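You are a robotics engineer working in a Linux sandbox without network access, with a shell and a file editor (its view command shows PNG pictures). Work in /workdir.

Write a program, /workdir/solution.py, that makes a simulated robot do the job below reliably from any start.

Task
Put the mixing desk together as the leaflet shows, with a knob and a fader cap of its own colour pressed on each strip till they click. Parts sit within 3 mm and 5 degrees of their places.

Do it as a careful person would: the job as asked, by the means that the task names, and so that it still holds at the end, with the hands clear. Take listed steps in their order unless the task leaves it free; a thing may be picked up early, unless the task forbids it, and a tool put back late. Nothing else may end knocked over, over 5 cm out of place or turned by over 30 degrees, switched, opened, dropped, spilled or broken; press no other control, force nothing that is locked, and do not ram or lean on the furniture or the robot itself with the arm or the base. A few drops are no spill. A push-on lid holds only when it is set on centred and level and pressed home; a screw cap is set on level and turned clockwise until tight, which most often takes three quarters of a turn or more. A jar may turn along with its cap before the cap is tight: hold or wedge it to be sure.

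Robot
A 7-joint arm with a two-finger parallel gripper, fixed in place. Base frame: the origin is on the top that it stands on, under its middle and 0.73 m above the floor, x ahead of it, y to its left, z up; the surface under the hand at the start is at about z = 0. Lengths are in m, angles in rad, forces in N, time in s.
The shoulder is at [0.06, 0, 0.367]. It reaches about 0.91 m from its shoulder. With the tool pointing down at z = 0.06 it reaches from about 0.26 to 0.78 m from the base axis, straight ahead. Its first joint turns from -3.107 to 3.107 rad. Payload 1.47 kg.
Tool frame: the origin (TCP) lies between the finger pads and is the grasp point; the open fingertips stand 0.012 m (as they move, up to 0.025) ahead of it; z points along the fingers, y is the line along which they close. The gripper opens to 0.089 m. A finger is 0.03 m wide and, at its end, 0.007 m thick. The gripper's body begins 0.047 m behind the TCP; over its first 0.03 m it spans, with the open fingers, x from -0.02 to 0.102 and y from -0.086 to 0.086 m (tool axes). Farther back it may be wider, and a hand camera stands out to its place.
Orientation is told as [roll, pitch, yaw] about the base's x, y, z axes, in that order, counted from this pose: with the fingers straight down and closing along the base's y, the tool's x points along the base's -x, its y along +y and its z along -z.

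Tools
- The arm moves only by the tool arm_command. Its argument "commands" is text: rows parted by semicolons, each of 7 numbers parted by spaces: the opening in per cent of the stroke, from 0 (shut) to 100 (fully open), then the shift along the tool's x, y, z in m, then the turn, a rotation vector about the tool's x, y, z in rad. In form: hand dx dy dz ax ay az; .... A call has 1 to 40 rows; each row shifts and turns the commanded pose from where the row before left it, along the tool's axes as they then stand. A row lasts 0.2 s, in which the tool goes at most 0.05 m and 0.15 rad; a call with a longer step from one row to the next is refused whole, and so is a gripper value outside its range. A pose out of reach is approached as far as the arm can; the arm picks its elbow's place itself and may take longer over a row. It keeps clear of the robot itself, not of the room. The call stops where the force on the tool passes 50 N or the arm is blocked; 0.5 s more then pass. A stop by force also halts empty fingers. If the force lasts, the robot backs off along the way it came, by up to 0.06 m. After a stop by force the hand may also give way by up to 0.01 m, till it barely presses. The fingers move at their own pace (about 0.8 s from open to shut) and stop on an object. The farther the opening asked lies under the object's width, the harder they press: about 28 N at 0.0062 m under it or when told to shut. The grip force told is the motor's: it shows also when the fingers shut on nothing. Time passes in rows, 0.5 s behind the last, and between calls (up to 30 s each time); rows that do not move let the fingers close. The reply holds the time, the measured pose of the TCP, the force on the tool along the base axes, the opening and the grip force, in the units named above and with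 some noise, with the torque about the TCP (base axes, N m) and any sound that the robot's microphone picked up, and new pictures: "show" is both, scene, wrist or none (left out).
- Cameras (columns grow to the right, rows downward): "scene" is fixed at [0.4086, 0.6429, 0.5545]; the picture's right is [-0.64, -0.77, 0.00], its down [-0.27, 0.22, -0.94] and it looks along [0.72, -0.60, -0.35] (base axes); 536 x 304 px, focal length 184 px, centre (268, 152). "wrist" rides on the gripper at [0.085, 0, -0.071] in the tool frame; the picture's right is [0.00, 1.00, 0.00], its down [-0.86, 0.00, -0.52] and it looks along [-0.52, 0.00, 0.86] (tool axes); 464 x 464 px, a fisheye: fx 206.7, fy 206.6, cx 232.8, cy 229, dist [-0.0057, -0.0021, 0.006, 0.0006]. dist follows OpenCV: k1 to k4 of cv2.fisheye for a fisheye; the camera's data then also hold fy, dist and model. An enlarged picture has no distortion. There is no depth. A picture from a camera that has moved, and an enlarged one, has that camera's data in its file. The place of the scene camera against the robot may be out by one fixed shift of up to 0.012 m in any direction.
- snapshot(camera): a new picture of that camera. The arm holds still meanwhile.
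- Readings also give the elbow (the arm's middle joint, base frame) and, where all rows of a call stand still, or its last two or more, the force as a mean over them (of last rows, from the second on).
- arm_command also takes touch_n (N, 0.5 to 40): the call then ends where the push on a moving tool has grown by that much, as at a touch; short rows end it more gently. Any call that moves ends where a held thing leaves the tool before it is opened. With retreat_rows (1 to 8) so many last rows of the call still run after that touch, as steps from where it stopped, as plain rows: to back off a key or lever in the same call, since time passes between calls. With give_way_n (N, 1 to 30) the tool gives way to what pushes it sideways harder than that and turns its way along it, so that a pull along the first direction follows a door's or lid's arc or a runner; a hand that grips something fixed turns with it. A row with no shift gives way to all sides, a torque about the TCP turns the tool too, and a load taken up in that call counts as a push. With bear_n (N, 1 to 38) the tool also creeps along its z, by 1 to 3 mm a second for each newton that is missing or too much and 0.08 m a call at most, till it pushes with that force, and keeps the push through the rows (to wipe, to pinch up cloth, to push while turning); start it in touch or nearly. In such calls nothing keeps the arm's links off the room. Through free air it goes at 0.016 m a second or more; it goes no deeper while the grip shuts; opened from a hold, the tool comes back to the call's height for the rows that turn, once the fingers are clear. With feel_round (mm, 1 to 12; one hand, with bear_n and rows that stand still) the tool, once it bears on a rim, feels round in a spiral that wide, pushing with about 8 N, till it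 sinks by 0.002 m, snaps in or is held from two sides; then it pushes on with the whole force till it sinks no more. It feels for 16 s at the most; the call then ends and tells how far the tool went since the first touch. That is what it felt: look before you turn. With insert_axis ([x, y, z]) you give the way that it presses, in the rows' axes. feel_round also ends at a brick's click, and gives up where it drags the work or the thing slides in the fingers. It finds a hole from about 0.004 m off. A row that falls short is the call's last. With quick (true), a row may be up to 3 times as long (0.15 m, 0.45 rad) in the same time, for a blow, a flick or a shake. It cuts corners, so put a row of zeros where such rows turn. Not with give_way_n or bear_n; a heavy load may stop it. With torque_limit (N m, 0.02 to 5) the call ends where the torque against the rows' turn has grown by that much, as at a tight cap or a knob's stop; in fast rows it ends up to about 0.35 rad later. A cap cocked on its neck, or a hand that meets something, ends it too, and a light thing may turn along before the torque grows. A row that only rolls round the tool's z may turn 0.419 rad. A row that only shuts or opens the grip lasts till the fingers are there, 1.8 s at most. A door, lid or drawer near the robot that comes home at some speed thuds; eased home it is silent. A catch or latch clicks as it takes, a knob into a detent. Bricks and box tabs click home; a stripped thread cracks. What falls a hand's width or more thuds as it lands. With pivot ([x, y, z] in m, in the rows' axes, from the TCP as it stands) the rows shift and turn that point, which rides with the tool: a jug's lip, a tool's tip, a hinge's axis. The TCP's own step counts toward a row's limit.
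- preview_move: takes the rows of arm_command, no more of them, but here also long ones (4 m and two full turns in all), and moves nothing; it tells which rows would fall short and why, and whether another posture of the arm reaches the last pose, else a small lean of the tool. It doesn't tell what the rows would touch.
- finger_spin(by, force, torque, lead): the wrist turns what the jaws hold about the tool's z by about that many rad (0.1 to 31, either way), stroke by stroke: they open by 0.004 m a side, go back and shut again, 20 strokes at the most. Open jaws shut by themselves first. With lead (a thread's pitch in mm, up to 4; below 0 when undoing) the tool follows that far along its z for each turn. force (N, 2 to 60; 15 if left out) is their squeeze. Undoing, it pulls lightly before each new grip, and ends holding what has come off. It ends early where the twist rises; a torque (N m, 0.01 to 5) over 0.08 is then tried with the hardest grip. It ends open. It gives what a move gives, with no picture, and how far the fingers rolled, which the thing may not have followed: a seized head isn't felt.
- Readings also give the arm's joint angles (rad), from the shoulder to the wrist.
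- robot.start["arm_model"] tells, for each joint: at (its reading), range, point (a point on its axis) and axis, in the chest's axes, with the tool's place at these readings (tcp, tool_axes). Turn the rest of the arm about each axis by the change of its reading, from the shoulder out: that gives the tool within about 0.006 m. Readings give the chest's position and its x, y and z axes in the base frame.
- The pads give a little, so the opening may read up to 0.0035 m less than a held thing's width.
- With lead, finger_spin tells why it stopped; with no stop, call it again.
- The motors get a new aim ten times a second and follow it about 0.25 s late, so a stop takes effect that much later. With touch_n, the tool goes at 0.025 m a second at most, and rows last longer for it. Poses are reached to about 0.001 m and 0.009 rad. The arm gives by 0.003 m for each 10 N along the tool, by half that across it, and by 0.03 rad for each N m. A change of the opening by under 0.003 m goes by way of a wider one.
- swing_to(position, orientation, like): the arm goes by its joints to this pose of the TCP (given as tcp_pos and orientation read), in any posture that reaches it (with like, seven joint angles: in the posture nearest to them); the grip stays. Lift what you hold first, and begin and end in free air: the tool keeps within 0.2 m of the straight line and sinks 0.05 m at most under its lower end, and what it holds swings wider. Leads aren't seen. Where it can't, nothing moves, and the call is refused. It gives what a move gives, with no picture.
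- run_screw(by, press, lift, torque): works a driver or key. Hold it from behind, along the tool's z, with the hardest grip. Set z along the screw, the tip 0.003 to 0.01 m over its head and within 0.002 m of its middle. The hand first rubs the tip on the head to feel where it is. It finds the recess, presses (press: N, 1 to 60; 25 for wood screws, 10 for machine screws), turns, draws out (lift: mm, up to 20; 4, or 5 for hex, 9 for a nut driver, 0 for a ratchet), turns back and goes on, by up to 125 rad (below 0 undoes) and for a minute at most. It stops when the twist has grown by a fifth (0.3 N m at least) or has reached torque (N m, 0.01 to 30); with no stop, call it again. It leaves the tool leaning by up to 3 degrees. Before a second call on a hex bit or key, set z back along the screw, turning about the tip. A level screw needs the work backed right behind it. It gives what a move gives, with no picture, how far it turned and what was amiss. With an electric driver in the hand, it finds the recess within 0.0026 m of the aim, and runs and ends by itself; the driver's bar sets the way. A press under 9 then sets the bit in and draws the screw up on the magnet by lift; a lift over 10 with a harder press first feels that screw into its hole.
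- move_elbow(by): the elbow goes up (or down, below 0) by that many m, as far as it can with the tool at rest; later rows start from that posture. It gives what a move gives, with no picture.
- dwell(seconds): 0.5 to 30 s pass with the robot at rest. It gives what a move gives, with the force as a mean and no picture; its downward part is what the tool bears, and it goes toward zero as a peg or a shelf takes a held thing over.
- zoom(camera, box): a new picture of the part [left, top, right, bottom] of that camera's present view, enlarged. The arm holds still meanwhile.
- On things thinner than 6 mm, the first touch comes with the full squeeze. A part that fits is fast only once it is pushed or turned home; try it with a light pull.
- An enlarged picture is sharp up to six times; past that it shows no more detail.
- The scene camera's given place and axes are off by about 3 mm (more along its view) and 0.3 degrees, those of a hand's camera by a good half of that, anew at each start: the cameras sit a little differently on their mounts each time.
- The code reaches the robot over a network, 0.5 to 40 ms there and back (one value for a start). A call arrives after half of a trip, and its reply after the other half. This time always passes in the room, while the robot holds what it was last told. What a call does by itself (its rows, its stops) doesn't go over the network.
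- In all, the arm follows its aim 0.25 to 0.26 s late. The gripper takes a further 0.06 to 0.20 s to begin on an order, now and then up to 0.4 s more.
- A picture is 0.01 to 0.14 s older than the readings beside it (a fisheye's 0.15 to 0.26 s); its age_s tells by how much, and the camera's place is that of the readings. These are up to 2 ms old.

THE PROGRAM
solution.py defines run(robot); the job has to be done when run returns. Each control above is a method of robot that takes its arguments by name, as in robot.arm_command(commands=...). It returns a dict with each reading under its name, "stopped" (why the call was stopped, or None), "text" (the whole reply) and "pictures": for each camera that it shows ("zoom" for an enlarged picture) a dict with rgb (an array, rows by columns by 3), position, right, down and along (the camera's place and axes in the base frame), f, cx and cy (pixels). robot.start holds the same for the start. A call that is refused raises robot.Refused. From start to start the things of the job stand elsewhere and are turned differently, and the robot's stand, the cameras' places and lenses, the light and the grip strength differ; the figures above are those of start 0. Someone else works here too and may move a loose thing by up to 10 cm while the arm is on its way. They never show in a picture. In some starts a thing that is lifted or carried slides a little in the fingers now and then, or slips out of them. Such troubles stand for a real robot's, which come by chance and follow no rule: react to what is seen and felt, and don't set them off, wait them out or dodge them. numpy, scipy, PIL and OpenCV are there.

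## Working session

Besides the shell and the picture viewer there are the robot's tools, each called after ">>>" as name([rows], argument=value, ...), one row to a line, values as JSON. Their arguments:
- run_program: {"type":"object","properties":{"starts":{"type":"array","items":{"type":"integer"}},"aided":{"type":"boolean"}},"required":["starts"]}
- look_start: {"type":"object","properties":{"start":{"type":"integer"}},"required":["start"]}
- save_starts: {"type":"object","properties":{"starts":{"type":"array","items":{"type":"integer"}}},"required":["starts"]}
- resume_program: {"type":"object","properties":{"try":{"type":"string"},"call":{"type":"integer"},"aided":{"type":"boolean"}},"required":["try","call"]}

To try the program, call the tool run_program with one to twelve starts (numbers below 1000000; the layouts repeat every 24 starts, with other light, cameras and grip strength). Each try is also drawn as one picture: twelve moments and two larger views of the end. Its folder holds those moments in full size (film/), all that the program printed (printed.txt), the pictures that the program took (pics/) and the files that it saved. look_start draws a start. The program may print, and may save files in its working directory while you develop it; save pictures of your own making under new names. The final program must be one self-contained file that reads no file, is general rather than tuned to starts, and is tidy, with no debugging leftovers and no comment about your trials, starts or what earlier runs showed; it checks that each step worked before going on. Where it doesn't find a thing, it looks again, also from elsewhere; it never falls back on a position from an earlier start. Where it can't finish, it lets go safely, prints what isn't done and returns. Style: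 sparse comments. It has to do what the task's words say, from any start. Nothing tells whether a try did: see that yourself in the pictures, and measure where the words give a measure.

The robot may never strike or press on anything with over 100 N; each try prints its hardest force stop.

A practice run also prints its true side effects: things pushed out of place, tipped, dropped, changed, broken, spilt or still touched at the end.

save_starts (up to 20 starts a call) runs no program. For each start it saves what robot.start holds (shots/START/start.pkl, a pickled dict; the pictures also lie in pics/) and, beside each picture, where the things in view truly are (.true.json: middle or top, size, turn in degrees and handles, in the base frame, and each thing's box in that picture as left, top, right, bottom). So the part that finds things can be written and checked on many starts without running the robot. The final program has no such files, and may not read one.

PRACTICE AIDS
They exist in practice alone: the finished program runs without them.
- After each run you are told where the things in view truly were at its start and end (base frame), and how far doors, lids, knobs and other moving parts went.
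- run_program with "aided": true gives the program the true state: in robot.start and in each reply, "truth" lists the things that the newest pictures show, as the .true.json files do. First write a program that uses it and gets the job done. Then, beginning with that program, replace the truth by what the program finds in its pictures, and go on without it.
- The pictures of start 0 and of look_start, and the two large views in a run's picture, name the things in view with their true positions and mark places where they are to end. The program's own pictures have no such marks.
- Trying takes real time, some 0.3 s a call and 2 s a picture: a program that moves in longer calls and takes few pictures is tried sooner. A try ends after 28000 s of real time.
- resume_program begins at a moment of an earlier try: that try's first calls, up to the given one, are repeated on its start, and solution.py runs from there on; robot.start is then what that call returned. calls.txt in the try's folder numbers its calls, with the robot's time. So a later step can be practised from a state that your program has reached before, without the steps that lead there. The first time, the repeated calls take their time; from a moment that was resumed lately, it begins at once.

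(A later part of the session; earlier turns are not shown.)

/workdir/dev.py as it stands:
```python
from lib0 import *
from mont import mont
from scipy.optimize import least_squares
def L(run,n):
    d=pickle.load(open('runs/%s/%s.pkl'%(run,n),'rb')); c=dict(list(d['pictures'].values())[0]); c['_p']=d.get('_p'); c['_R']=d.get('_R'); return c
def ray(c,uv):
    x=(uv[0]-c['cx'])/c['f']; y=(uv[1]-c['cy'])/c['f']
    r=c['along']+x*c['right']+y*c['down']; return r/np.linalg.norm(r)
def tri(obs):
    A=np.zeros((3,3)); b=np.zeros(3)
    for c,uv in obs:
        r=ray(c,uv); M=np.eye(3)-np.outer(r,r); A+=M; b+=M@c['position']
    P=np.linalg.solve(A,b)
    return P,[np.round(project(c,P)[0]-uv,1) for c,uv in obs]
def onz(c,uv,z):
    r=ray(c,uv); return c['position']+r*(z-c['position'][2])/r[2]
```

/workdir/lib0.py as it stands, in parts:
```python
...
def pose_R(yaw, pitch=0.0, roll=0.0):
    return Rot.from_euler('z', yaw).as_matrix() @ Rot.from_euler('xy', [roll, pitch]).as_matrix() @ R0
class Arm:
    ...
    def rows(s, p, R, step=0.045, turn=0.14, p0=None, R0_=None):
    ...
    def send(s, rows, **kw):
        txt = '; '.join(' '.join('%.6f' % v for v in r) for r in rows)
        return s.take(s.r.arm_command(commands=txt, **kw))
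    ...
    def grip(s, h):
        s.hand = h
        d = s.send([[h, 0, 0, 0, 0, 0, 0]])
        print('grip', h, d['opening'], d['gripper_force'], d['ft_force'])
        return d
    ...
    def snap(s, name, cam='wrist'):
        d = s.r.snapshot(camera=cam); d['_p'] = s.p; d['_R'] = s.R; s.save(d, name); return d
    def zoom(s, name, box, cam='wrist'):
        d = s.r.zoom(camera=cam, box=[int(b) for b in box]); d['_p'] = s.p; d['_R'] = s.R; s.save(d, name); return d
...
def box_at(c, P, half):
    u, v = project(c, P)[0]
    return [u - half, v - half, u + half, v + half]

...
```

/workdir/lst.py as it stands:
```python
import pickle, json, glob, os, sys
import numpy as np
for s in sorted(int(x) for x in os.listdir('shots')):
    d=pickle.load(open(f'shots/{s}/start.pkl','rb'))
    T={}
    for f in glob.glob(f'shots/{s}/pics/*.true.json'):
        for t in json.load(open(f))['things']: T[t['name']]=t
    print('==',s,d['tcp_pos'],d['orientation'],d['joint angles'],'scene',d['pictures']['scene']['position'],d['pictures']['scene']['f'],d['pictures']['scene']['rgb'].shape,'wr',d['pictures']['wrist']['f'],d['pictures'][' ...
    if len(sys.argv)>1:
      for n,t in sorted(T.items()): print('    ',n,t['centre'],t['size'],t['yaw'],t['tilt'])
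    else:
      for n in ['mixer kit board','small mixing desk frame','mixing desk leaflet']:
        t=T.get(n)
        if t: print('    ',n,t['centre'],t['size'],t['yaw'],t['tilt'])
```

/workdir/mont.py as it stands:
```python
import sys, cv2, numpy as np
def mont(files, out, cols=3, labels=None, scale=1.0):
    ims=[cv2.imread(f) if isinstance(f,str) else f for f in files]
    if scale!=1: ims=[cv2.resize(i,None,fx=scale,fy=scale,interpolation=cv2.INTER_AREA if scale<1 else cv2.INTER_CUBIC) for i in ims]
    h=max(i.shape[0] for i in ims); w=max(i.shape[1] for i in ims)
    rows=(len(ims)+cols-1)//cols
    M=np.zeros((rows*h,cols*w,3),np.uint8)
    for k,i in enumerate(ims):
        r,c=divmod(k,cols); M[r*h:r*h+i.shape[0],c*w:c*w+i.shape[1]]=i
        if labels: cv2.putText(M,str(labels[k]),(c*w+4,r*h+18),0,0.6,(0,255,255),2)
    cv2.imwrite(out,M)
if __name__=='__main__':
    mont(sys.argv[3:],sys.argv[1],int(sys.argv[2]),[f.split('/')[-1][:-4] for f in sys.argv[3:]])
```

```bash
cd /workdir; python3 - <<'E'
from dev import *
np.set_printoptions(precision=2,suppress=True,linewidth=200)
R='007_start20'
ref=None
for k in range(22):
    d=pickle.load(open(f'runs/{R}/m{k}.pkl','rb')); c=d['pictures']['zoom']
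    g=c['rgb'].mean(2).astype(np.float32); m=(g>0.6*np.percentile(g,99)).astype(np.uint8)
    m=cv2.morphologyEx(m,cv2.MORPH_OPEN,np.ones((3,3)))
    cs,_=cv2.findContours(m,cv2.RETR_EXTERNAL,cv2.CHAIN_APPROX_NONE); cc=max(cs,key=cv2.contourArea); M=cv2.moments(cv2.convexHull(cc)); uv=np.array([M['m10']/M['m00'],M['m01']/M['m00']])
    P=onz(c,uv,0.041)
    if ref is None: ref=(d['_c'],d['_p'],c['position'],uv,P)
    print(k,'cmd',1e3*(d['_c']-ref[0]),'tcp',1e3*(d['_p']-ref[1]),'cam',1e3*(c['position']-ref[2]),'uv',uv-ref[3],'P',1e3*(P-ref[4])[:2],'mount',1e3*d['_R'].T@(c['position']-d['_p']), 1e3*d['_R'].T@c['right'])
print(c['f'])
N=['g1','g2','g3','g4','g5','g6']
mont([L(R,n)['rgb'][:,:,::-1] for n in N],'v/a.png',3,N)
E
```

```text
0 cmd [0. 0. 0.] tcp [0. 0. 0.] cam [0. 0. 0.] uv [0. 0.] P [0. 0.] mount [ 85.16  -0.19 -70.67] [  -2.41 1000.01    0.6 ]
1 cmd [0. 0. 0.] tcp [0. 0. 0.] cam [0.  0.1 0. ] uv [ 0.25 -0.03] P [0.01 0.06] mount [ 85.16  -0.29 -70.67] [  -2.41 1000.01    0.6 ]
2 cmd [0.3 0.  0. ] tcp [ 0.  -0.1 -1.1] cam [-0.2  0.  -0.9] uv [0.52 1.63] P [-0.01 -0.1 ] mount [ 84.96  -0.29 -70.87] [  -2.11 1000.01    0.5 ]
3 cmd [0.6 0.  0. ] tcp [ 0.  -0.1 -1.2] cam [-0.2  0.  -0.9] uv [0.63 1.5 ] P [-0.01 -0.12] mount [ 84.96  -0.29 -70.97] [  -2.11 1000.01    0.6 ]
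4 cmd [0.9 0.  0. ] tcp [ 0.  -0.1 -1.2] cam [-0.2  0.  -0.9] uv [0.62 1.47] P [-0.   -0.12] mount [ 84.96  -0.29 -70.97] [  -2.11 1000.01    0.6 ]
5 cmd [1.2 0.  0. ] tcp [ 0.  -0.1 -1.1] cam [-0.2  0.  -0.9] uv [0.49 1.57] P [-0.01 -0.1 ] mount [ 84.96  -0.29 -70.87] [  -2.11 1000.01    0.6 ]
6 cmd [1.5 0.  0. ] tcp [ 0.4 -0.5 -1.6] cam [ 0.2 -0.4 -1.4] uv [-2.52  3.5 ] P [0.27 0.02] mount [ 84.96  -0.29 -70.87] [  -2.01 1000.01    0.6 ]
7 cmd [1.8 0.  0. ] tcp [ 1.2 -0.3 -1.9] cam [ 1.2 -0.2 -1.4] uv [-0.73  6.94] P [ 0.61 -0.1 ] mount [ 85.16  -0.29 -71.17] [  -2.01 1000.01    0.4 ]
8 cmd [1.8 0.3 0. ] tcp [ 1.2 -0.3 -1.8] cam [ 1.2 -0.2 -1.3] uv [-0.84  6.87] P [ 0.57 -0.08] mount [ 85.16  -0.29 -71.17] [  -2.01 1000.01    0.4 ]
9 cmd [1.8 0.6 0. ] tcp [ 0.5  0.  -1.8] cam [ 0.3  0.3 -1.5] uv [1.97 4.29] P [ 0.25 -0.05] mount [ 84.96  -0.49 -70.97] [  -2.01 1000.01    0.4 ]
10 cmd [1.8 0.9 0. ] tcp [ 0.4  0.  -1.8] cam [ 0.3  0.3 -1.4] uv [2.24 4.27] P [ 0.2 -0.1] mount [ 85.06  -0.49 -71.07] [  -2.01 1000.01    0.4 ]
11 cmd [1.8 1.2 0. ] tcp [ 0.2  0.9 -1.9] cam [ 0.2  1.3 -1.6] uv [8.85 3.45] P [ 0.42 -0.25] mount [ 85.16  -0.59 -70.97] [  -1.91 1000.01    0.2 ]
12 cmd [1.8 1.5 0. ] tcp [ 0.2  0.9 -1.9] cam [ 0.2  1.3 -1.7] uv [8.56 3.53] P [ 0.45 -0.18] mount [ 85.16  -0.59 -70.87] [  -1.91 1000.01    0.3 ]
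13 cmd [1.8 1.8 0. ] tcp [ 0.2  0.9 -1.9] cam [ 0.2  1.3 -1.7] uv [8.49 3.55] P [ 0.45 -0.17] mount [ 85.16  -0.59 -70.87] [  -1.91 1000.01    0.3 ]
14 cmd [1.5 1.8 0. ] tcp [ 0.2  0.9 -1.9] cam [ 0.2  1.3 -1.7] uv [8.28 3.34] P [ 0.47 -0.13] mount [ 85.16  -0.59 -70.87] [  -1.91 1000.01    0.3 ]
15 cmd [1.2 1.8 0. ] tcp [ 0.2  0.9 -1.9] cam [ 0.2  1.2 -1.7] uv [8.25 3.41] P [ 0.46 -0.23] mount [ 85.16  -0.49 -70.87] [  -1.91 1000.01    0.3 ]
16 cmd [0.9 1.8 0. ] tcp [-0.8  0.8 -1.8] cam [-0.6  1.1 -1.4] uv [ 6.45 -0.1 ] P [ 0.16 -0.04] mount [ 85.36  -0.49 -71.07] [  -1.81 1000.01    0.1 ]
17 cmd [0.6 1.8 0. ] tcp [-0.5  0.7 -0.7] cam [-0.7  1.1 -0.7] uv [ 6.76 -0.92] P [-0.19 -0.04] mount [ 84.96  -0.59 -70.67] [  -2.21 1000.01    0.6 ]
18 cmd [0.6 1.8 0.3] tcp [-0.5  0.7 -0.8] cam [-0.7  1.1 -0.7] uv [ 6.86 -0.85] P [-0.19 -0.06] mount [ 84.96  -0.59 -70.77] [  -2.21 1000.01    0.6 ]
19 cmd [0.6 1.8 0.6] tcp [-0.6  0.9 -2. ] cam [-1.   1.1 -1.7] uv [6.71 0.47] P [-0.16 -0.04] mount [ 84.76  -0.39 -70.97] [  -2.21 1000.01    0.2 ]
20 cmd [0.6 1.8 0.9] tcp [-0.6  0.8 -0.8] cam [-0.5  1.1 -0.6] uv [ 6.69 -0.82] P [-0.02 -0.06] mount [ 85.26  -0.49 -70.87] [  -2.01 1000.01    0.4 ]
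21 cmd [0.6 1.8 1.2] tcp [-0.6  0.7 -0.7] cam [-0.5  1.  -0.6] uv [ 6.48 -0.81] P [-0.01 -0.12] mount [ 85.26  -0.49 -70.77] [  -2.01 1000.01    0.3 ]
853.4
```

View /workdir/v/a.png

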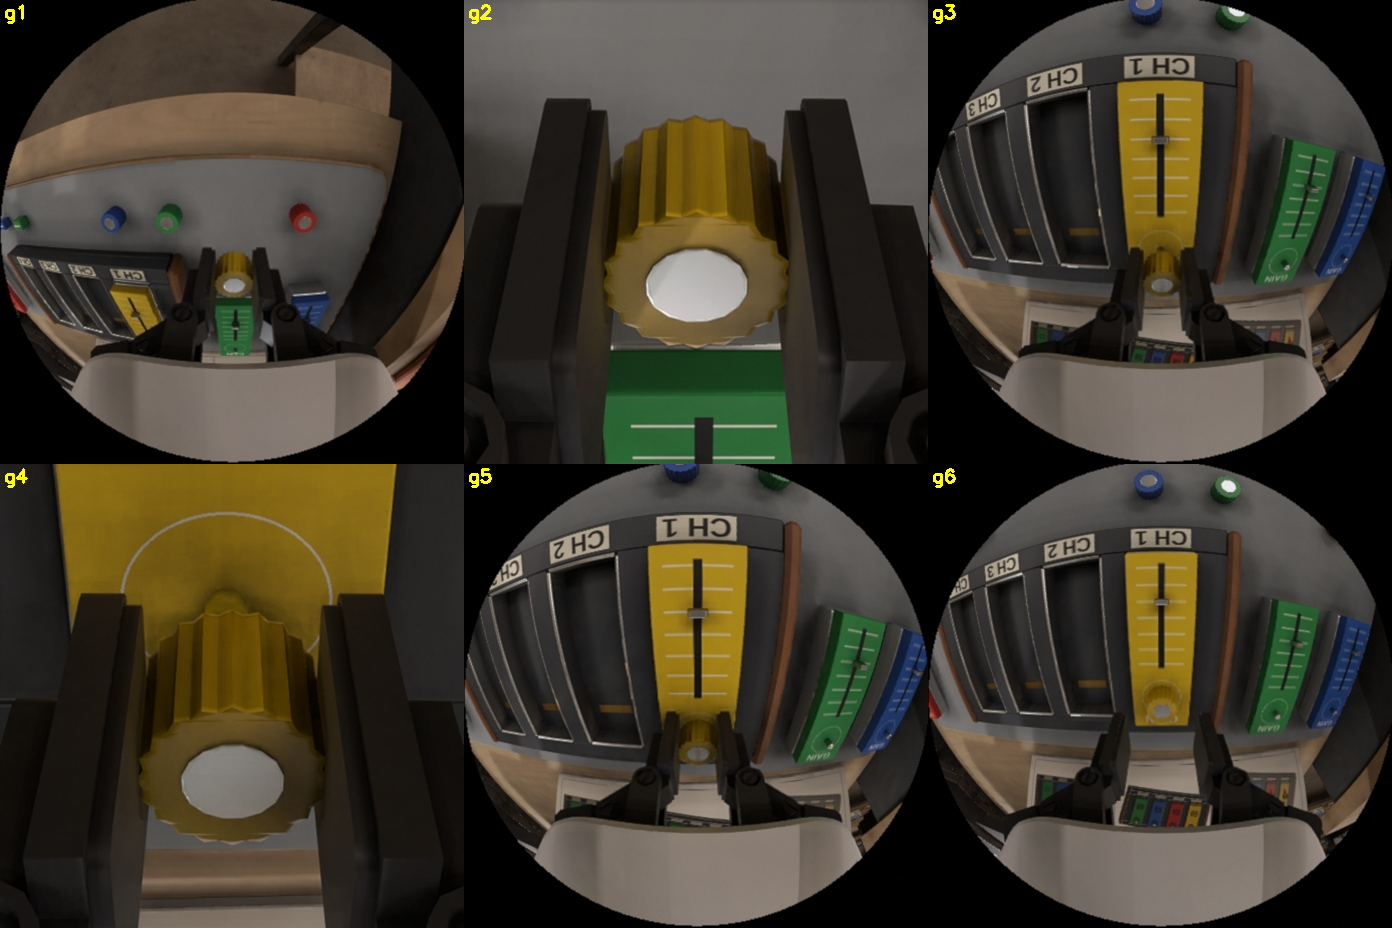

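View /workdir/runs/007_start20/film.png

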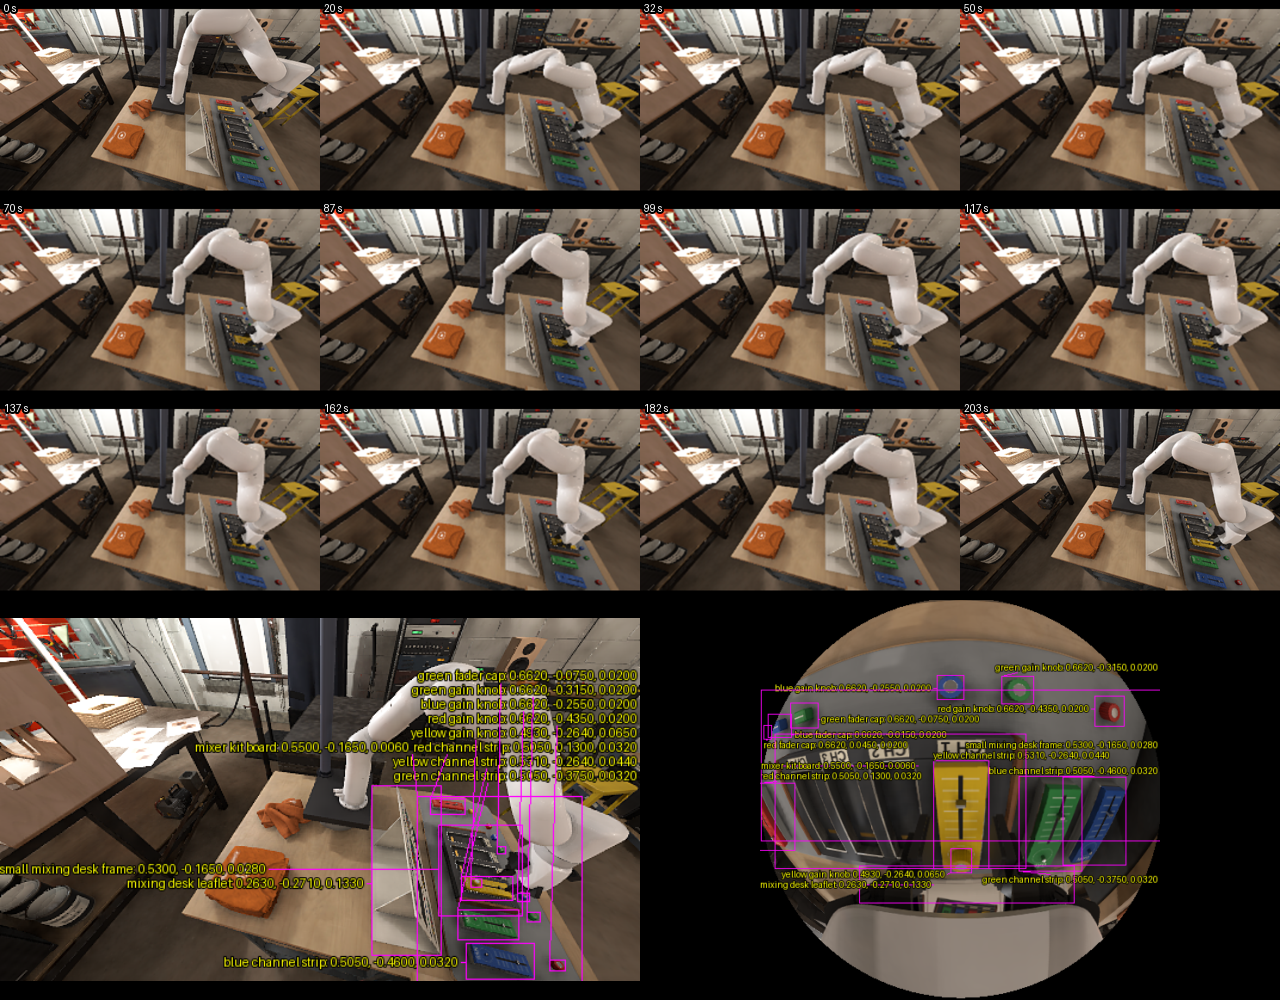

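```bash
cd /workdir; cat > e5.py <<'E'
def txt(d, tag=''):
    print(tag, d['tcp_pos'], d.get('mean force', d['ft_force']), d['ft_torque'], d['opening'], 'HEARD', d.get('heard'), str(d['stopped'])[:60])
def truth(d, n):
    for t in d.get('truth', []):
        if t['name'] == n: print('    T', n, t['centre'], t['yaw'], t['tilt']); return t
def run(robot):
    a = Arm(robot); a.hand = 50
    R = pose_R(np.pi)
    import builtins
    def go(*x, **k):
        d = a.send(a.rows(x[0], x[1], k.pop('step', 0.045), 0.14, a.cp, a.cR) + [[a.hand, 0, 0, 0, 0, 0, 0]] * k.pop('rest', 2), **k)
        a.cp, a.cR = np.array(x[0], float), x[1]
        if d['stopped']: a.cp = a.p.copy()
        if d.get('heard'): print('HEARD', d['heard'])
        return d
    def exact(p, R):
        go(p, R)
        for i in range(3):
            e = np.array(p) - a.p
            if np.linalg.norm(e[:2]) < 0.0005: break
            go(a.cp + e * 0.8, R)
    for name, src, dst in [('yellow gain knob', [0.662, -0.375], [0.53 - 0.038, -0.264]), ('red fader cap', [0.662, 0.045], [0.53 + 0.034, -0.264])]:
        a.hand = 50
        go([*src, 0.11], R)
        exact([*src, 0.041], R)
        t = truth(a.snap('x'), name)
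        d = a.grip(0); off = np.array(t['centre']) - a.p; off[1] = 0
        print('off', off)
        go([*src, 0.11], R)
        go([*dst, 0.11], R)
        zs = 0.065 - off[2]
        for e in [(0, 0), (0.0015, 0), (-0.0015, 0), (0.0025, 0), (-0.0025, 0), (0, 0.0015), (0, -0.0015), (0, 0.0025), (0, -0.0025), (0.0035, 0), (0, 0.0035)]:
            p = np.array([dst[0] - off[0] + e[0], dst[1] + e[1], zs + 0.012])
            exact(p, R)
            s0 = (a.p + off)[:2] - dst
            d = go(a.cp + [0, 0, -0.0095], R, step=0.001)
            print(name, np.round(s0 * 1e3, 1), '->', np.round(((a.p + off) - [*dst, 0.065]) * 1e3, 1), d['mean force'], d['ft_torque'])
            go(a.cp + [0, 0, 0.0095], R)
        d = a.snap('y'); truth(d, name); truth(d, 'yellow channel strip')
        exact([dst[0] - off[0], dst[1], zs + 0.012], R)
        d = go(a.cp + [0, 0, -0.02], R, step=0.002, touch_n=10, rest=0); txt(d, 'press'); print(d['text'])
        txt(a.send([[0, 0, 0, 0, 0, 0, 0]] * 3), 'rest')
        a.hand = 45
        txt(a.send([[45, 0, 0, 0, 0, 0, 0]]), 'open')
        txt(go(a.cp + [0, 0, 0.03], R), 'up'); print(a.cp)
        d = a.snap('y'); truth(d, name); truth(d, 'yellow channel strip')
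E
cat lib0.py e5.py > solution.py
```

```text
(no output)
```

>>> resume_program(try="006_start20", call=75, aided=true)

```text
start 20: the program ran to its end; ended at 276 s after 124 calls; force stops 0; side effects: none; picture: runs/008_start20/film.png
truly, at the start (base frame, m): blue channel strip middle [0.505, -0.46, 0.032], turned 90.0 degrees; green channel strip middle [0.505, -0.375, 0.032], turned 90.0 degrees; yellow channel strip middle [0.505, 0.045, 0.032], turned 90.0 degrees; red channel strip middle [0.505, 0.13, 0.032], turned 90.0 degrees; yellow gain knob middle [0.662, -0.375, 0.02], turned 90.0 degrees; red gain knob middle [0.662, -0.435, 0.02], turned 90.0 degrees; blue gain knob middle [0.662, -0.255, 0.02], turned 90.0 degrees; green gain knob middle [0.662, -0.315, 0.02], turned 90.0 degrees; yellow fader cap middle [0.662, 0.105, 0.02], turned 90.0 degrees; red fader cap middle [0.662, 0.045, 0.02], turned 90.0 degrees; blue fader cap middle [0.662, -0.015, 0.02], turned 90.0 degrees; green fader cap middle [0.662, -0.075, 0.02], turned 90.0 degrees; small mixing desk frame middle [0.53, -0.165, 0.028], turned 90.0 degrees; mixer kit board middle [0.55, -0.165, 0.006], turned 90.0 degrees; mixing desk leaflet middle [0.263, -0.271, 0.133], turned 92.0 degrees
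truly, at the end (base frame, m): blue channel strip middle [0.505, -0.46, 0.032], turned 90.0 degrees; green channel strip middle [0.505, -0.375, 0.032], turned 90.0 degrees; yellow channel strip middle [0.53, -0.264, 0.044], turned 90.0 degrees; red channel strip middle [0.505, 0.13, 0.032], turned 90.0 degrees; yellow gain knob middle [0.492, -0.264, 0.065], turned 90.0 degrees; red gain knob middle [0.662, -0.435, 0.02], turned 90.0 degrees; blue gain knob middle [0.662, -0.255, 0.02], turned 90.0 degrees; green gain knob middle [0.662, -0.315, 0.02], turned 90.0 degrees; red fader cap middle [0.613, 0.065, 0.02], turned 98.0 degrees; blue fader cap middle [0.662, -0.015, 0.02], turned 90.0 degrees; green fader cap middle [0.662, -0.075, 0.02], turned 90.0 degrees; small mixing desk frame middle [0.53, -0.165, 0.028], turned 90.0 degrees; mixer kit board middle [0.55, -0.165, 0.006], turned 90.0 degrees; mixing desk leaflet middle [0.263, -0.271, 0.133], turned 92.0 degrees
st [0.4925, -0.2643, 0.0912] [0.32, 0.13, -1.85] [0.01, 0.05, -0.02] 0.0222 HEARD None None
open [0.4924, -0.2642, 0.0922] [0.13, -0.04, -0.66] [-0.04, 0.0, -0.04] 0.0397 HEARD None None
up [0.4929, -0.2629, 0.1215] [-0.2, 0.08, 0.5] [-0.02, 0.01, 0.01] 0.0397 HEARD None None
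[ 0.4925 -0.2642  0.1208]
    T yellow gain knob [0.492, -0.264, 0.065] 90.0 0
    T yellow channel strip [0.53, -0.264, 0.044] 90.0 0
    T red fader cap [0.613, 0.065, 0.02] 98.0 0
grip 0 0.0001 22.6 [0.2, -0.2, 0.3]
off [-0.049  0.    -0.021]
red fader cap [0.4 0.2] -> [-0.3  0.9  4.4] [-0.21, 0.03, 0.06] [0.0, -0.02, -0.01]
red fader cap [ 1.7 -0.1] -> [ 2.  -0.3  3.8] [0.17, 0.15, -0.11] [0.02, -0.02, 0.0]
red fader cap [-1.8 -0.4] -> [-2.5 -0.1  2.9] [0.22, -0.44, -0.24] [-0.01, -0.01, 0.03]
red fader cap [ 2.3 -0.3] -> [2.3 0.  4.5] [-0.31, -0.03, 0.33] [0.01, 0.02, 0.03]
red fader cap [-2.7 -0.3] -> [-2.4 -0.2  5.4] [-0.41, -0.25, -0.02] [0.02, 0.01, -0.03]
red fader cap [-0.4  1. ] -> [-0.2  1.   3.9] [0.01, 0.07, 0.24] [0.0, 0.0, 0.01]
red fader cap [ 0.1 -1.3] -> [-0.  -1.2  6.7] [-0.1, 0.21, -0.11] [-0.02, 0.02, -0.03]
red fader cap [0.2 2.3] -> [0.9 2.7 6.7] [-0.33, -0.08, 0.33] [-0.01, 0.0, 0.01]
red fader cap [-0.4 -2.8] -> [-0.8 -3.2  4.1] [-0.21, 0.18, 0.01] [-0.01, -0.01, 0.01]
red fader cap [3.4 0.4] -> [3.7 0.4 5.2] [-0.02, 0.15, -0.09] [0.02, -0.01, 0.02]
red fader cap [-0.1  3.1] -> [1.2 3.6 4. ] [-0.21, -0.26, 0.28] [-0.02, 0.01, 0.02]
    T red fader cap [0.613, 0.065, 0.02] 98.0 0
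    T yellow channel strip [0.53, -0.264, 0.044] 90.0 0
press [0.6125, -0.264, 0.0796] [-0.2, -0.6, -0.3] [-0.01, -0.02, 0.02] 0.0001 HEARD None None
time: 272.7
tcp_pos: [0.6125, -0.264, 0.0796]
orientation: [0.002, -0.005, 3.142]
ft_force: [-0.2, -0.6, -0.3]
ft_torque: [-0.01, -0.02, 0.02]
opening: 0.0001
gripper_force: 22.6
joint angles: [-0.442, 0.82, -0.005, 1.587, 0.0, 0.738, -0.443]
elbow: [0.2859, -0.1063, 0.5306]
joints allow a turn about the tool's z of: [4.014, -3.142]
chest position: [0.0002, -0.0001, 0.3671]
chest axes: [[1.0, 0.0, 0.0], [0.0, 1.0, 0.0], [0.0, 0.0, 1.0]]
rest [0.613, -0.2641, 0.0798] [0.14, 0.28, 0.24] [0.01, 0.01, 0.01] 0.0001 HEARD None None
open [0.613, -0.2641, 0.0797] [-0.02, 0.11, -0.21] [0.02, -0.02, 0.0] 0.0399 HEARD None None
up [0.6136, -0.2648, 0.1089] [0.01, 0.11, -0.19] [0.0, 0.01, 0.03] 0.0399 HEARD None None
[ 0.61252 -0.2644   0.1032 ]
    T red fader cap [0.613, 0.065, 0.02] 98.0 0
    T yellow channel strip [0.53, -0.264, 0.044] 90.0 0
```

```bash
cd /workdir; head -42 runs/008_start20/printed.txt | cut -c1-300
```

```text
    T yellow gain knob [0.662, -0.375, 0.02] 90.0 0
grip 0 0.0222 28.2 [0.4, -0.4, -0.2]
off [ 0.0003  0.     -0.0197]
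yellow gain knob [-0.4  0.2] -> [0.8 0.2 1.8] [-0.21, -0.69, 0.22] [-0.04, 0.01, -0.02]
yellow gain knob [ 2.2 -0.7] -> [ 1.1 -0.5  3.7] [-0.19, -0.01, -0.05] [-0.02, 0.02, 0.0]
yellow gain knob [-1.8  0.1] -> [-1.2  0.1  3.2] [2.47, -0.31, -0.04] [0.03, -0.11, -0.01]
yellow gain knob [2.9 0. ] -> [ 4.2 -0.7  8.3] [-2.13, 0.86, 8.07] [0.03, 0.05, 0.04]
yellow gain knob [-2.2  0.6] -> [-2.6 -0.4  8.2] [-2.1, 0.65, 7.29] [0.0, 0.04, -0.01]
yellow gain knob [-0.2  1.5] -> [-0.5  1.4  3. ] [0.63, -2.72, 0.5] [-0.04, 0.01, 0.01]
yellow gain knob [ 0.5 -1.4] -> [ 1.  -1.5  8.1] [-2.66, 1.73, 11.58] [0.06, 0.04, 0.01]
yellow gain knob [-0.4  2.8] -> [-0.5  1.4  3.2] [1.08, -2.51, 0.69] [-0.04, -0.02, -0.01]
yellow gain knob [ 0.3 -2.3] -> [ 1.1 -3.4  8.1] [-1.79, 1.39, 9.04] [0.04, 0.07, -0.04]
yellow gain knob [3.5 0.1] -> [ 5.  -0.2  8.2] [-1.41, 0.86, 4.15] [0.0, 0.02, 0.0]
yellow gain knob [0.2 3.5] -> [1.5 2.4 8.1] [-0.89, 0.84, 7.24] [0.0, 0.03, 0.01]
    T yellow gain knob [0.492, -0.26, 0.079] 90.0 1
    T yellow channel strip [0.53, -0.264, 0.044] 90.0 0
HEARD snap
press [0.4925, -0.2642, 0.0908] [0.9, -0.9, -1.8] [0.02, 0.06, 0.0] 0.0222 HEARD snap stopped in row 9: the force on the tool changed by as much a
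time: 179.5
tcp_pos: [0.4925, -0.2642, 0.0908]
orientation: [0.002, -0.005, 3.142]
ft_force: [0.9, -0.9, -1.8]
ft_torque: [0.02, 0.06, 0.0]
opening: 0.0222
gripper_force: 27.4
joint angles: [-0.531, 0.524, -0.017, 2.089, 0.01, 0.531, -0.553]
elbow: [0.2257, -0.0977, 0.5947]
joints allow a turn about the tool's z of: [4.363, -3.142]
chest position: [0.0002, -0.0001, 0.3671]
chest axes: [[1.0, 0.0, 0.0], [0.0, 1.0, 0.0], [0.0, 0.0, 1.0]]
heard: snap
stopped in row 9: the force on the tool changed by as much as was asked; the commanded pose now lies on the row's line, as far along as the tool got
rest [0.4925, -0.2643, 0.0912] [0.32, 0.13, -1.85] [0.01, 0.05, -0.02] 0.0222 HEARD None None
open [0.4924, -0.2642, 0.0922] [0.13, -0.04, -0.66] [-0.04, 0.0, -0.04] 0.0397 HEARD None None
up [0.4929, -0.2629, 0.1215] [-0.2, 0.08, 0.5] [-0.02, 0.01, 0.01] 0.0397 HEARD None None
[ 0.4925 -0.2642  0.1208]
    T yellow gain knob [0.492, -0.264, 0.065] 90.0 0
    T yellow channel strip [0.53, -0.264, 0.044] 90.0 0
    T red fader cap [0.613, 0.065, 0.02] 98.0 0
grip 0 0.0001 22.6 [0.2, -0.2, 0.3]
off [-0.049  0.    -0.021]
red fader cap [0.4 0.2] -> [-0.3  0.9  4.4] [-0.21, 0.03, 0.06] [0.0, -0.02, -0.01]
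```

```bash
cd /workdir; cat > e6.py <<'E'
def run(robot):
    a = Arm(robot)
    a.go([a.p[0], a.p[1], 0.30])
    a.go([0.55, -0.25, 0.30], pose_R(np.pi/2))
    a.go([0.55, -0.165, 0.20], pose_R(np.pi))
    for tag, T in (('k', [0.662, -0.255, 0.022]), ('c', [0.662, -0.075, 0.022])):
        k = 0
        for yaw, p in [(np.pi, [-0.085, 0, 0.075]), (np.pi, [0, 0, 0.05]), (np.pi/2, [0, 0, 0.05]), (np.pi*1.3, [0, 0, 0.06])]:
            R = pose_R(yaw)
            a.go([0.6, T[1], 0.13], R)
            a.go(np.array(T) + p, R)
            d = a.snap('%s%d' % (tag, k)); k += 1; c = d['pictures']['wrist']
            a.zoom('%s%d' % (tag, k), box_at(c, T, 39)); k += 1
            a.go([a.cp[0], a.cp[1], 0.13], R)
E
cat lib0.py e6.py > solution.py
```

```text
(no output)
```

>>> run_program(starts=[20], aided=true)

```text
start 20: the program ran to its end; ended at 51 s after 43 calls; force stops 0; side effects: none; picture: runs/009_start20/film.png
truly, at the start (base frame, m): blue channel strip middle [0.505, -0.46, 0.032], turned 90.0 degrees; green channel strip middle [0.505, -0.375, 0.032], turned 90.0 degrees; yellow channel strip middle [0.505, 0.045, 0.032], turned 90.0 degrees; red channel strip middle [0.505, 0.13, 0.032], turned 90.0 degrees; yellow gain knob middle [0.662, -0.375, 0.02], turned 90.0 degrees; red gain knob middle [0.662, -0.435, 0.02], turned 90.0 degrees; blue gain knob middle [0.662, -0.255, 0.02], turned 90.0 degrees; green gain knob middle [0.662, -0.315, 0.02], turned 90.0 degrees; yellow fader cap middle [0.662, 0.105, 0.02], turned 90.0 degrees; red fader cap middle [0.662, 0.045, 0.02], turned 90.0 degrees; blue fader cap middle [0.662, -0.015, 0.02], turned 90.0 degrees; green fader cap middle [0.662, -0.075, 0.02],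 turned 90.0 degrees; small mixing desk frame middle [0.53, -0.165, 0.028], turned 90.0 degrees; mixer kit board middle [0.55, -0.165, 0.006], turned 90.0 degrees; mixing desk leaflet middle [0.263, -0.271, 0.133], turned 92.0 degrees
truly, at the end (base frame, m): blue channel strip middle [0.505, -0.46, 0.032], turned 90.0 degrees; green channel strip middle [0.505, -0.375, 0.032], turned 90.0 degrees; yellow channel strip middle [0.505, 0.045, 0.032], turned 90.0 degrees; red channel strip middle [0.505, 0.13, 0.032], turned 90.0 degrees; yellow gain knob middle [0.662, -0.375, 0.02], turned 90.0 degrees; red gain knob middle [0.662, -0.435, 0.02], turned 90.0 degrees; blue gain knob middle [0.662, -0.255, 0.02], turned 90.0 degrees; green gain knob middle [0.662, -0.315, 0.02], turned 90.0 degrees; yellow fader cap middle [0.662, 0.105, 0.02], turned 90.0 degrees; red fader cap middle [0.662, 0.045, 0.02], turned 90.0 degrees; blue fader cap middle [0.662, -0.015, 0.02], turned 90.0 degrees; green fader cap middle [0.662, -0.075, 0.02], turned 90.0 degrees; mixer kit board middle [0.55, -0.165, 0.006], turned 90.0 degrees; small mixing desk frame middle [0.53, -0.165, 0.028], turned 90.0 degrees; mixing desk leaflet middle [0.263, -0.271, 0.133], turned 92.0 degrees
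-> [0.6631, -0.2556, 0.1317] [0.0, -0.002, 1.571] [-0.6, -0.3, -0.5] 0.0887 [-0.175, 0.894, -0.33, 1.33, 0.312, 0.969, 1.004] None
go [ 0.6   -0.255  0.13 ] -> [0.6001, -0.2556, 0.13] [0.002, 0.002, -2.198] [0.2, 0.2, -0.4] 0.0887 [-0.569, 0.679, 0.148, 1.679, -0.129, 0.792, -1.307] None
go [ 0.662 -0.255  0.082] -> [0.6616, -0.2566, 0.0818] [0.0, 0.002, -2.198] [0.5, -0.4, -0.7] 0.0887 [-0.499, 0.953, 0.134, 1.339, -0.143, 0.857, -1.271] None
go [ 0.662 -0.255  0.13 ] -> [0.6615, -0.2565, 0.1282] [0.0, 0.002, -2.198] [-0.6, -1.4, 0.2] 0.0887 [-0.504, 0.869, 0.143, 1.347, -0.134, 0.934, -1.276] None
go [ 0.6   -0.075  0.13 ] -> [0.5986, -0.0746, 0.131] [0.0, 0.002, -3.138] [-1.0, -0.2, 0.6] 0.0887 [-0.136, 0.522, -0.002, 1.939, 0.003, 0.679, -0.145] None
go [ 0.577 -0.075  0.097] -> [0.577, -0.0767, 0.0975] [-0.002, 0.002, -3.138] [-0.4, -0.2, 0.1] 0.0887 [-0.145, 0.543, -0.003, 2.028, 0.005, 0.569, -0.157] None
go [ 0.577 -0.075  0.13 ] -> [0.5769, -0.0738, 0.1312] [-0.002, 0.002, -3.138] [-0.1, -0.1, 0.3] 0.0887 [-0.138, 0.464, -0.003, 2.033, 0.005, 0.642, -0.15] None
go [ 0.6   -0.075  0.13 ] -> [0.6014, -0.0735, 0.13] [-0.002, 0.002, -3.136] [-0.7, 0.4, -0.3] 0.0887 [-0.133, 0.531, -0.002, 1.929, 0.003, 0.682, -0.143] None
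go [ 0.662 -0.075  0.072] -> [0.663, -0.0743, 0.0721] [-0.002, 0.002, -3.136] [0.2, -0.1, 0.5] 0.0887 [-0.122, 0.819, -0.002, 1.616, 0.003, 0.707, -0.129] None
go [ 0.662 -0.075  0.13 ] -> [0.6617, -0.0755, 0.1296] [-0.001, 0.002, -3.139] [0.4, -0.2, 0.6] 0.0887 [-0.124, 0.702, -0.002, 1.634, 0.003, 0.805, -0.131] None
go [ 0.6   -0.075  0.13 ] -> [0.599, -0.0763, 0.1303] [0.002, 0.0, 1.569] [-0.3, 0.0, 0.5] 0.0887 [0.162, 0.552, -0.323, 1.927, 0.258, 0.703, 1.257] None
go [ 0.662 -0.075  0.072] -> [0.6616, -0.075, 0.0713] [0.002, 0.0, 1.571] [-0.9, 0.6, 0.3] 0.0887 [0.103, 0.843, -0.269, 1.611, 0.302, 0.73, 1.264] None
go [ 0.662 -0.075  0.13 ] -> [0.6607, -0.0763, 0.1293] [0.0, 0.0, 1.571] [0.2, 0.5, -0.4] 0.0887 [0.122, 0.726, -0.302, 1.63, 0.271, 0.829, 1.281] None
go [ 0.6   -0.075  0.13 ] -> [0.6006, -0.0757, 0.1302] [0.0, 0.002, -2.197] [-0.2, -0.5, 0.5] 0.0887 [-0.311, 0.538, 0.182, 1.927, -0.145, 0.689, -0.986] None
go [ 0.662 -0.075  0.082] -> [0.6606, -0.0749, 0.0828] [0.0, 0.0, -2.199] [-0.2, 0.6, -0.1] 0.0887 [-0.258, 0.798, 0.159, 1.628, -0.169, 0.728, -0.963] None
go [ 0.662 -0.075  0.13 ] -> [0.6617, -0.0753, 0.1311] [0.0, 0.0, -2.199] [-0.4, 0.4, -0.1] 0.0887 [-0.269, 0.707, 0.173, 1.628, -0.154, 0.819, -0.974] None
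```

>>> save_starts(starts=[31,55,79,32,56,80,26,50,41,65,30,33])

```text
shots/31: start.pkl, pics/000_scene.true.json, pics/000_wrist.true.json
shots/55: start.pkl, pics/000_scene.true.json, pics/000_wrist.true.json
shots/79: start.pkl, pics/000_scene.true.json, pics/000_wrist.true.json
shots/32: start.pkl, pics/000_scene.true.json, pics/000_wrist.true.json
shots/56: start.pkl, pics/000_scene.true.json, pics/000_wrist.true.json
shots/80: start.pkl, pics/000_scene.true.json, pics/000_wrist.true.json
shots/26: start.pkl, pics/000_scene.true.json, pics/000_wrist.true.json
shots/50: start.pkl, pics/000_scene.true.json, pics/000_wrist.true.json
start 41: the simulator could not run this start; take another
start 65: the simulator could not run this start; take another
shots/30: start.pkl, pics/000_scene.true.json, pics/000_wrist.true.json
shots/33: start.pkl, pics/000_scene.true.json, pics/000_wrist.true.json
```

```bash
cd /workdir; python3 - <<'E'
from dev import *
R='009_start20'
N=['k1','k3','k5','k7','c1','c3','c5','c7']
mont([L(R,n)['rgb'][:,:,::-1] for n in N],'v/a.png',4,N)
S=[31,55,79,32,56,80,26,50,30,33]
mont([f'shots/{s}/pics/000_scene.png' for s in S],'v/b.png',4,S,0.75)
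E
python3 lst.py 2>/dev/null | grep -A3 -E '^== (31|55|79|32|56|80|26|50|30|33) ' | grep -E '==|leaf' | cut -c1-110
```

```text
== 26 [0.4568, 0.0751, 0.3061] [0.0, 0.0, 0.0] [1.555, -0.632, -1.189, 2.272, -0.627, 1.211, -2.445] scene [ 0
     mixing desk leaflet [0.325, -0.118, 0.14] [0.42, 0.193, 0.265] 88.0 4
== 30 [0.0954, 0.3797, 0.2703] [0.0, 0.0, 0.0] [1.372, -0.223, 0.103, 2.449, 0.028, 0.916, -1.686] scene [0.39
     mixing desk leaflet [0.19, 0.383, 0.133] [0.42, 0.193, 0.265] 97.0 0
== 31 [0.3186, -0.1996, 0.3305] [0.0, 0.0, 0.0] [-0.946, -0.511, 0.253, 2.494, 0.134, 1.148, 2.361] scene [ 0.
     mixing desk leaflet [0.567, -0.099, 0.069] [0.42, 0.193, 0.265] 156.0 117
== 32 [0.4162, 0.2025, 0.3525] [0.0, 0.0, 0.0] [1.056, -0.248, -0.494, 2.194, -0.126, 1.169, -2.519] scene [ 0
== 33 [0.4177, 0.1989, 0.3419] [0.0, 0.0, 0.0] [1.073, -0.244, -0.524, 2.218, -0.133, 1.14, -2.524] scene [ 0.
     mixing desk leaflet [0.281, -0.104, 0.133] [0.42, 0.193, 0.265] 92.0 0
== 48 [0.517, -0.1255, 0.2571] [0.0, 0.0, 0.0] [0.087, 0.101, -0.363, 2.138, 0.047, 0.908, 2.84] scene [ 0.227
== 50 [0.314, -0.2539, 0.2981] [0.0, 0.0, 0.0] [-1.07, -0.354, 0.267, 2.47, 0.108, 1.018, 2.265] scene [0.0572
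     mixing desk leaflet [0.325, -0.118, 0.14] [0.42, 0.193, 0.265] 88.0 4
== 55 [0.3974, -0.258, 0.3224] [0.0, 0.0, 0.0] [-0.782, -0.141, 0.124, 2.21, 0.019, 1.073, 2.473] scene [0.048
     mixing desk leaflet [0.567, -0.099, 0.069] [0.42, 0.193, 0.265] 156.0 117
== 56 [0.2896, -0.3111, 0.3124] [0.0, 0.0, 0.0] [-1.04, -0.262, 0.099, 2.354, 0.03, 1.047, 2.182] scene [ 0.40
     mixing desk leaflet [0.57, -0.11, 0.07] [0.42, 0.193, 0.265] 137.0 119
== 79 [0.3449, -0.2391, 0.3334] [0.0, 0.0, 0.0] [-0.846, -0.333, 0.134, 2.356, 0.049, 1.115, 2.4] scene [ 0.40
     mixing desk leaflet [0.567, -0.099, 0.069] [0.42, 0.193, 0.265] 156.0 117
== 80 [0.2566, -0.3581, 0.2719] [0.0, 0.0, 0.0] [-1.133, -0.134, 0.061, 2.354, 0.01, 0.92, 2.065] scene [ 0.39
     mixing desk leaflet [0.57, -0.11, 0.07] [0.42, 0.193, 0.265] 137.0 119
```

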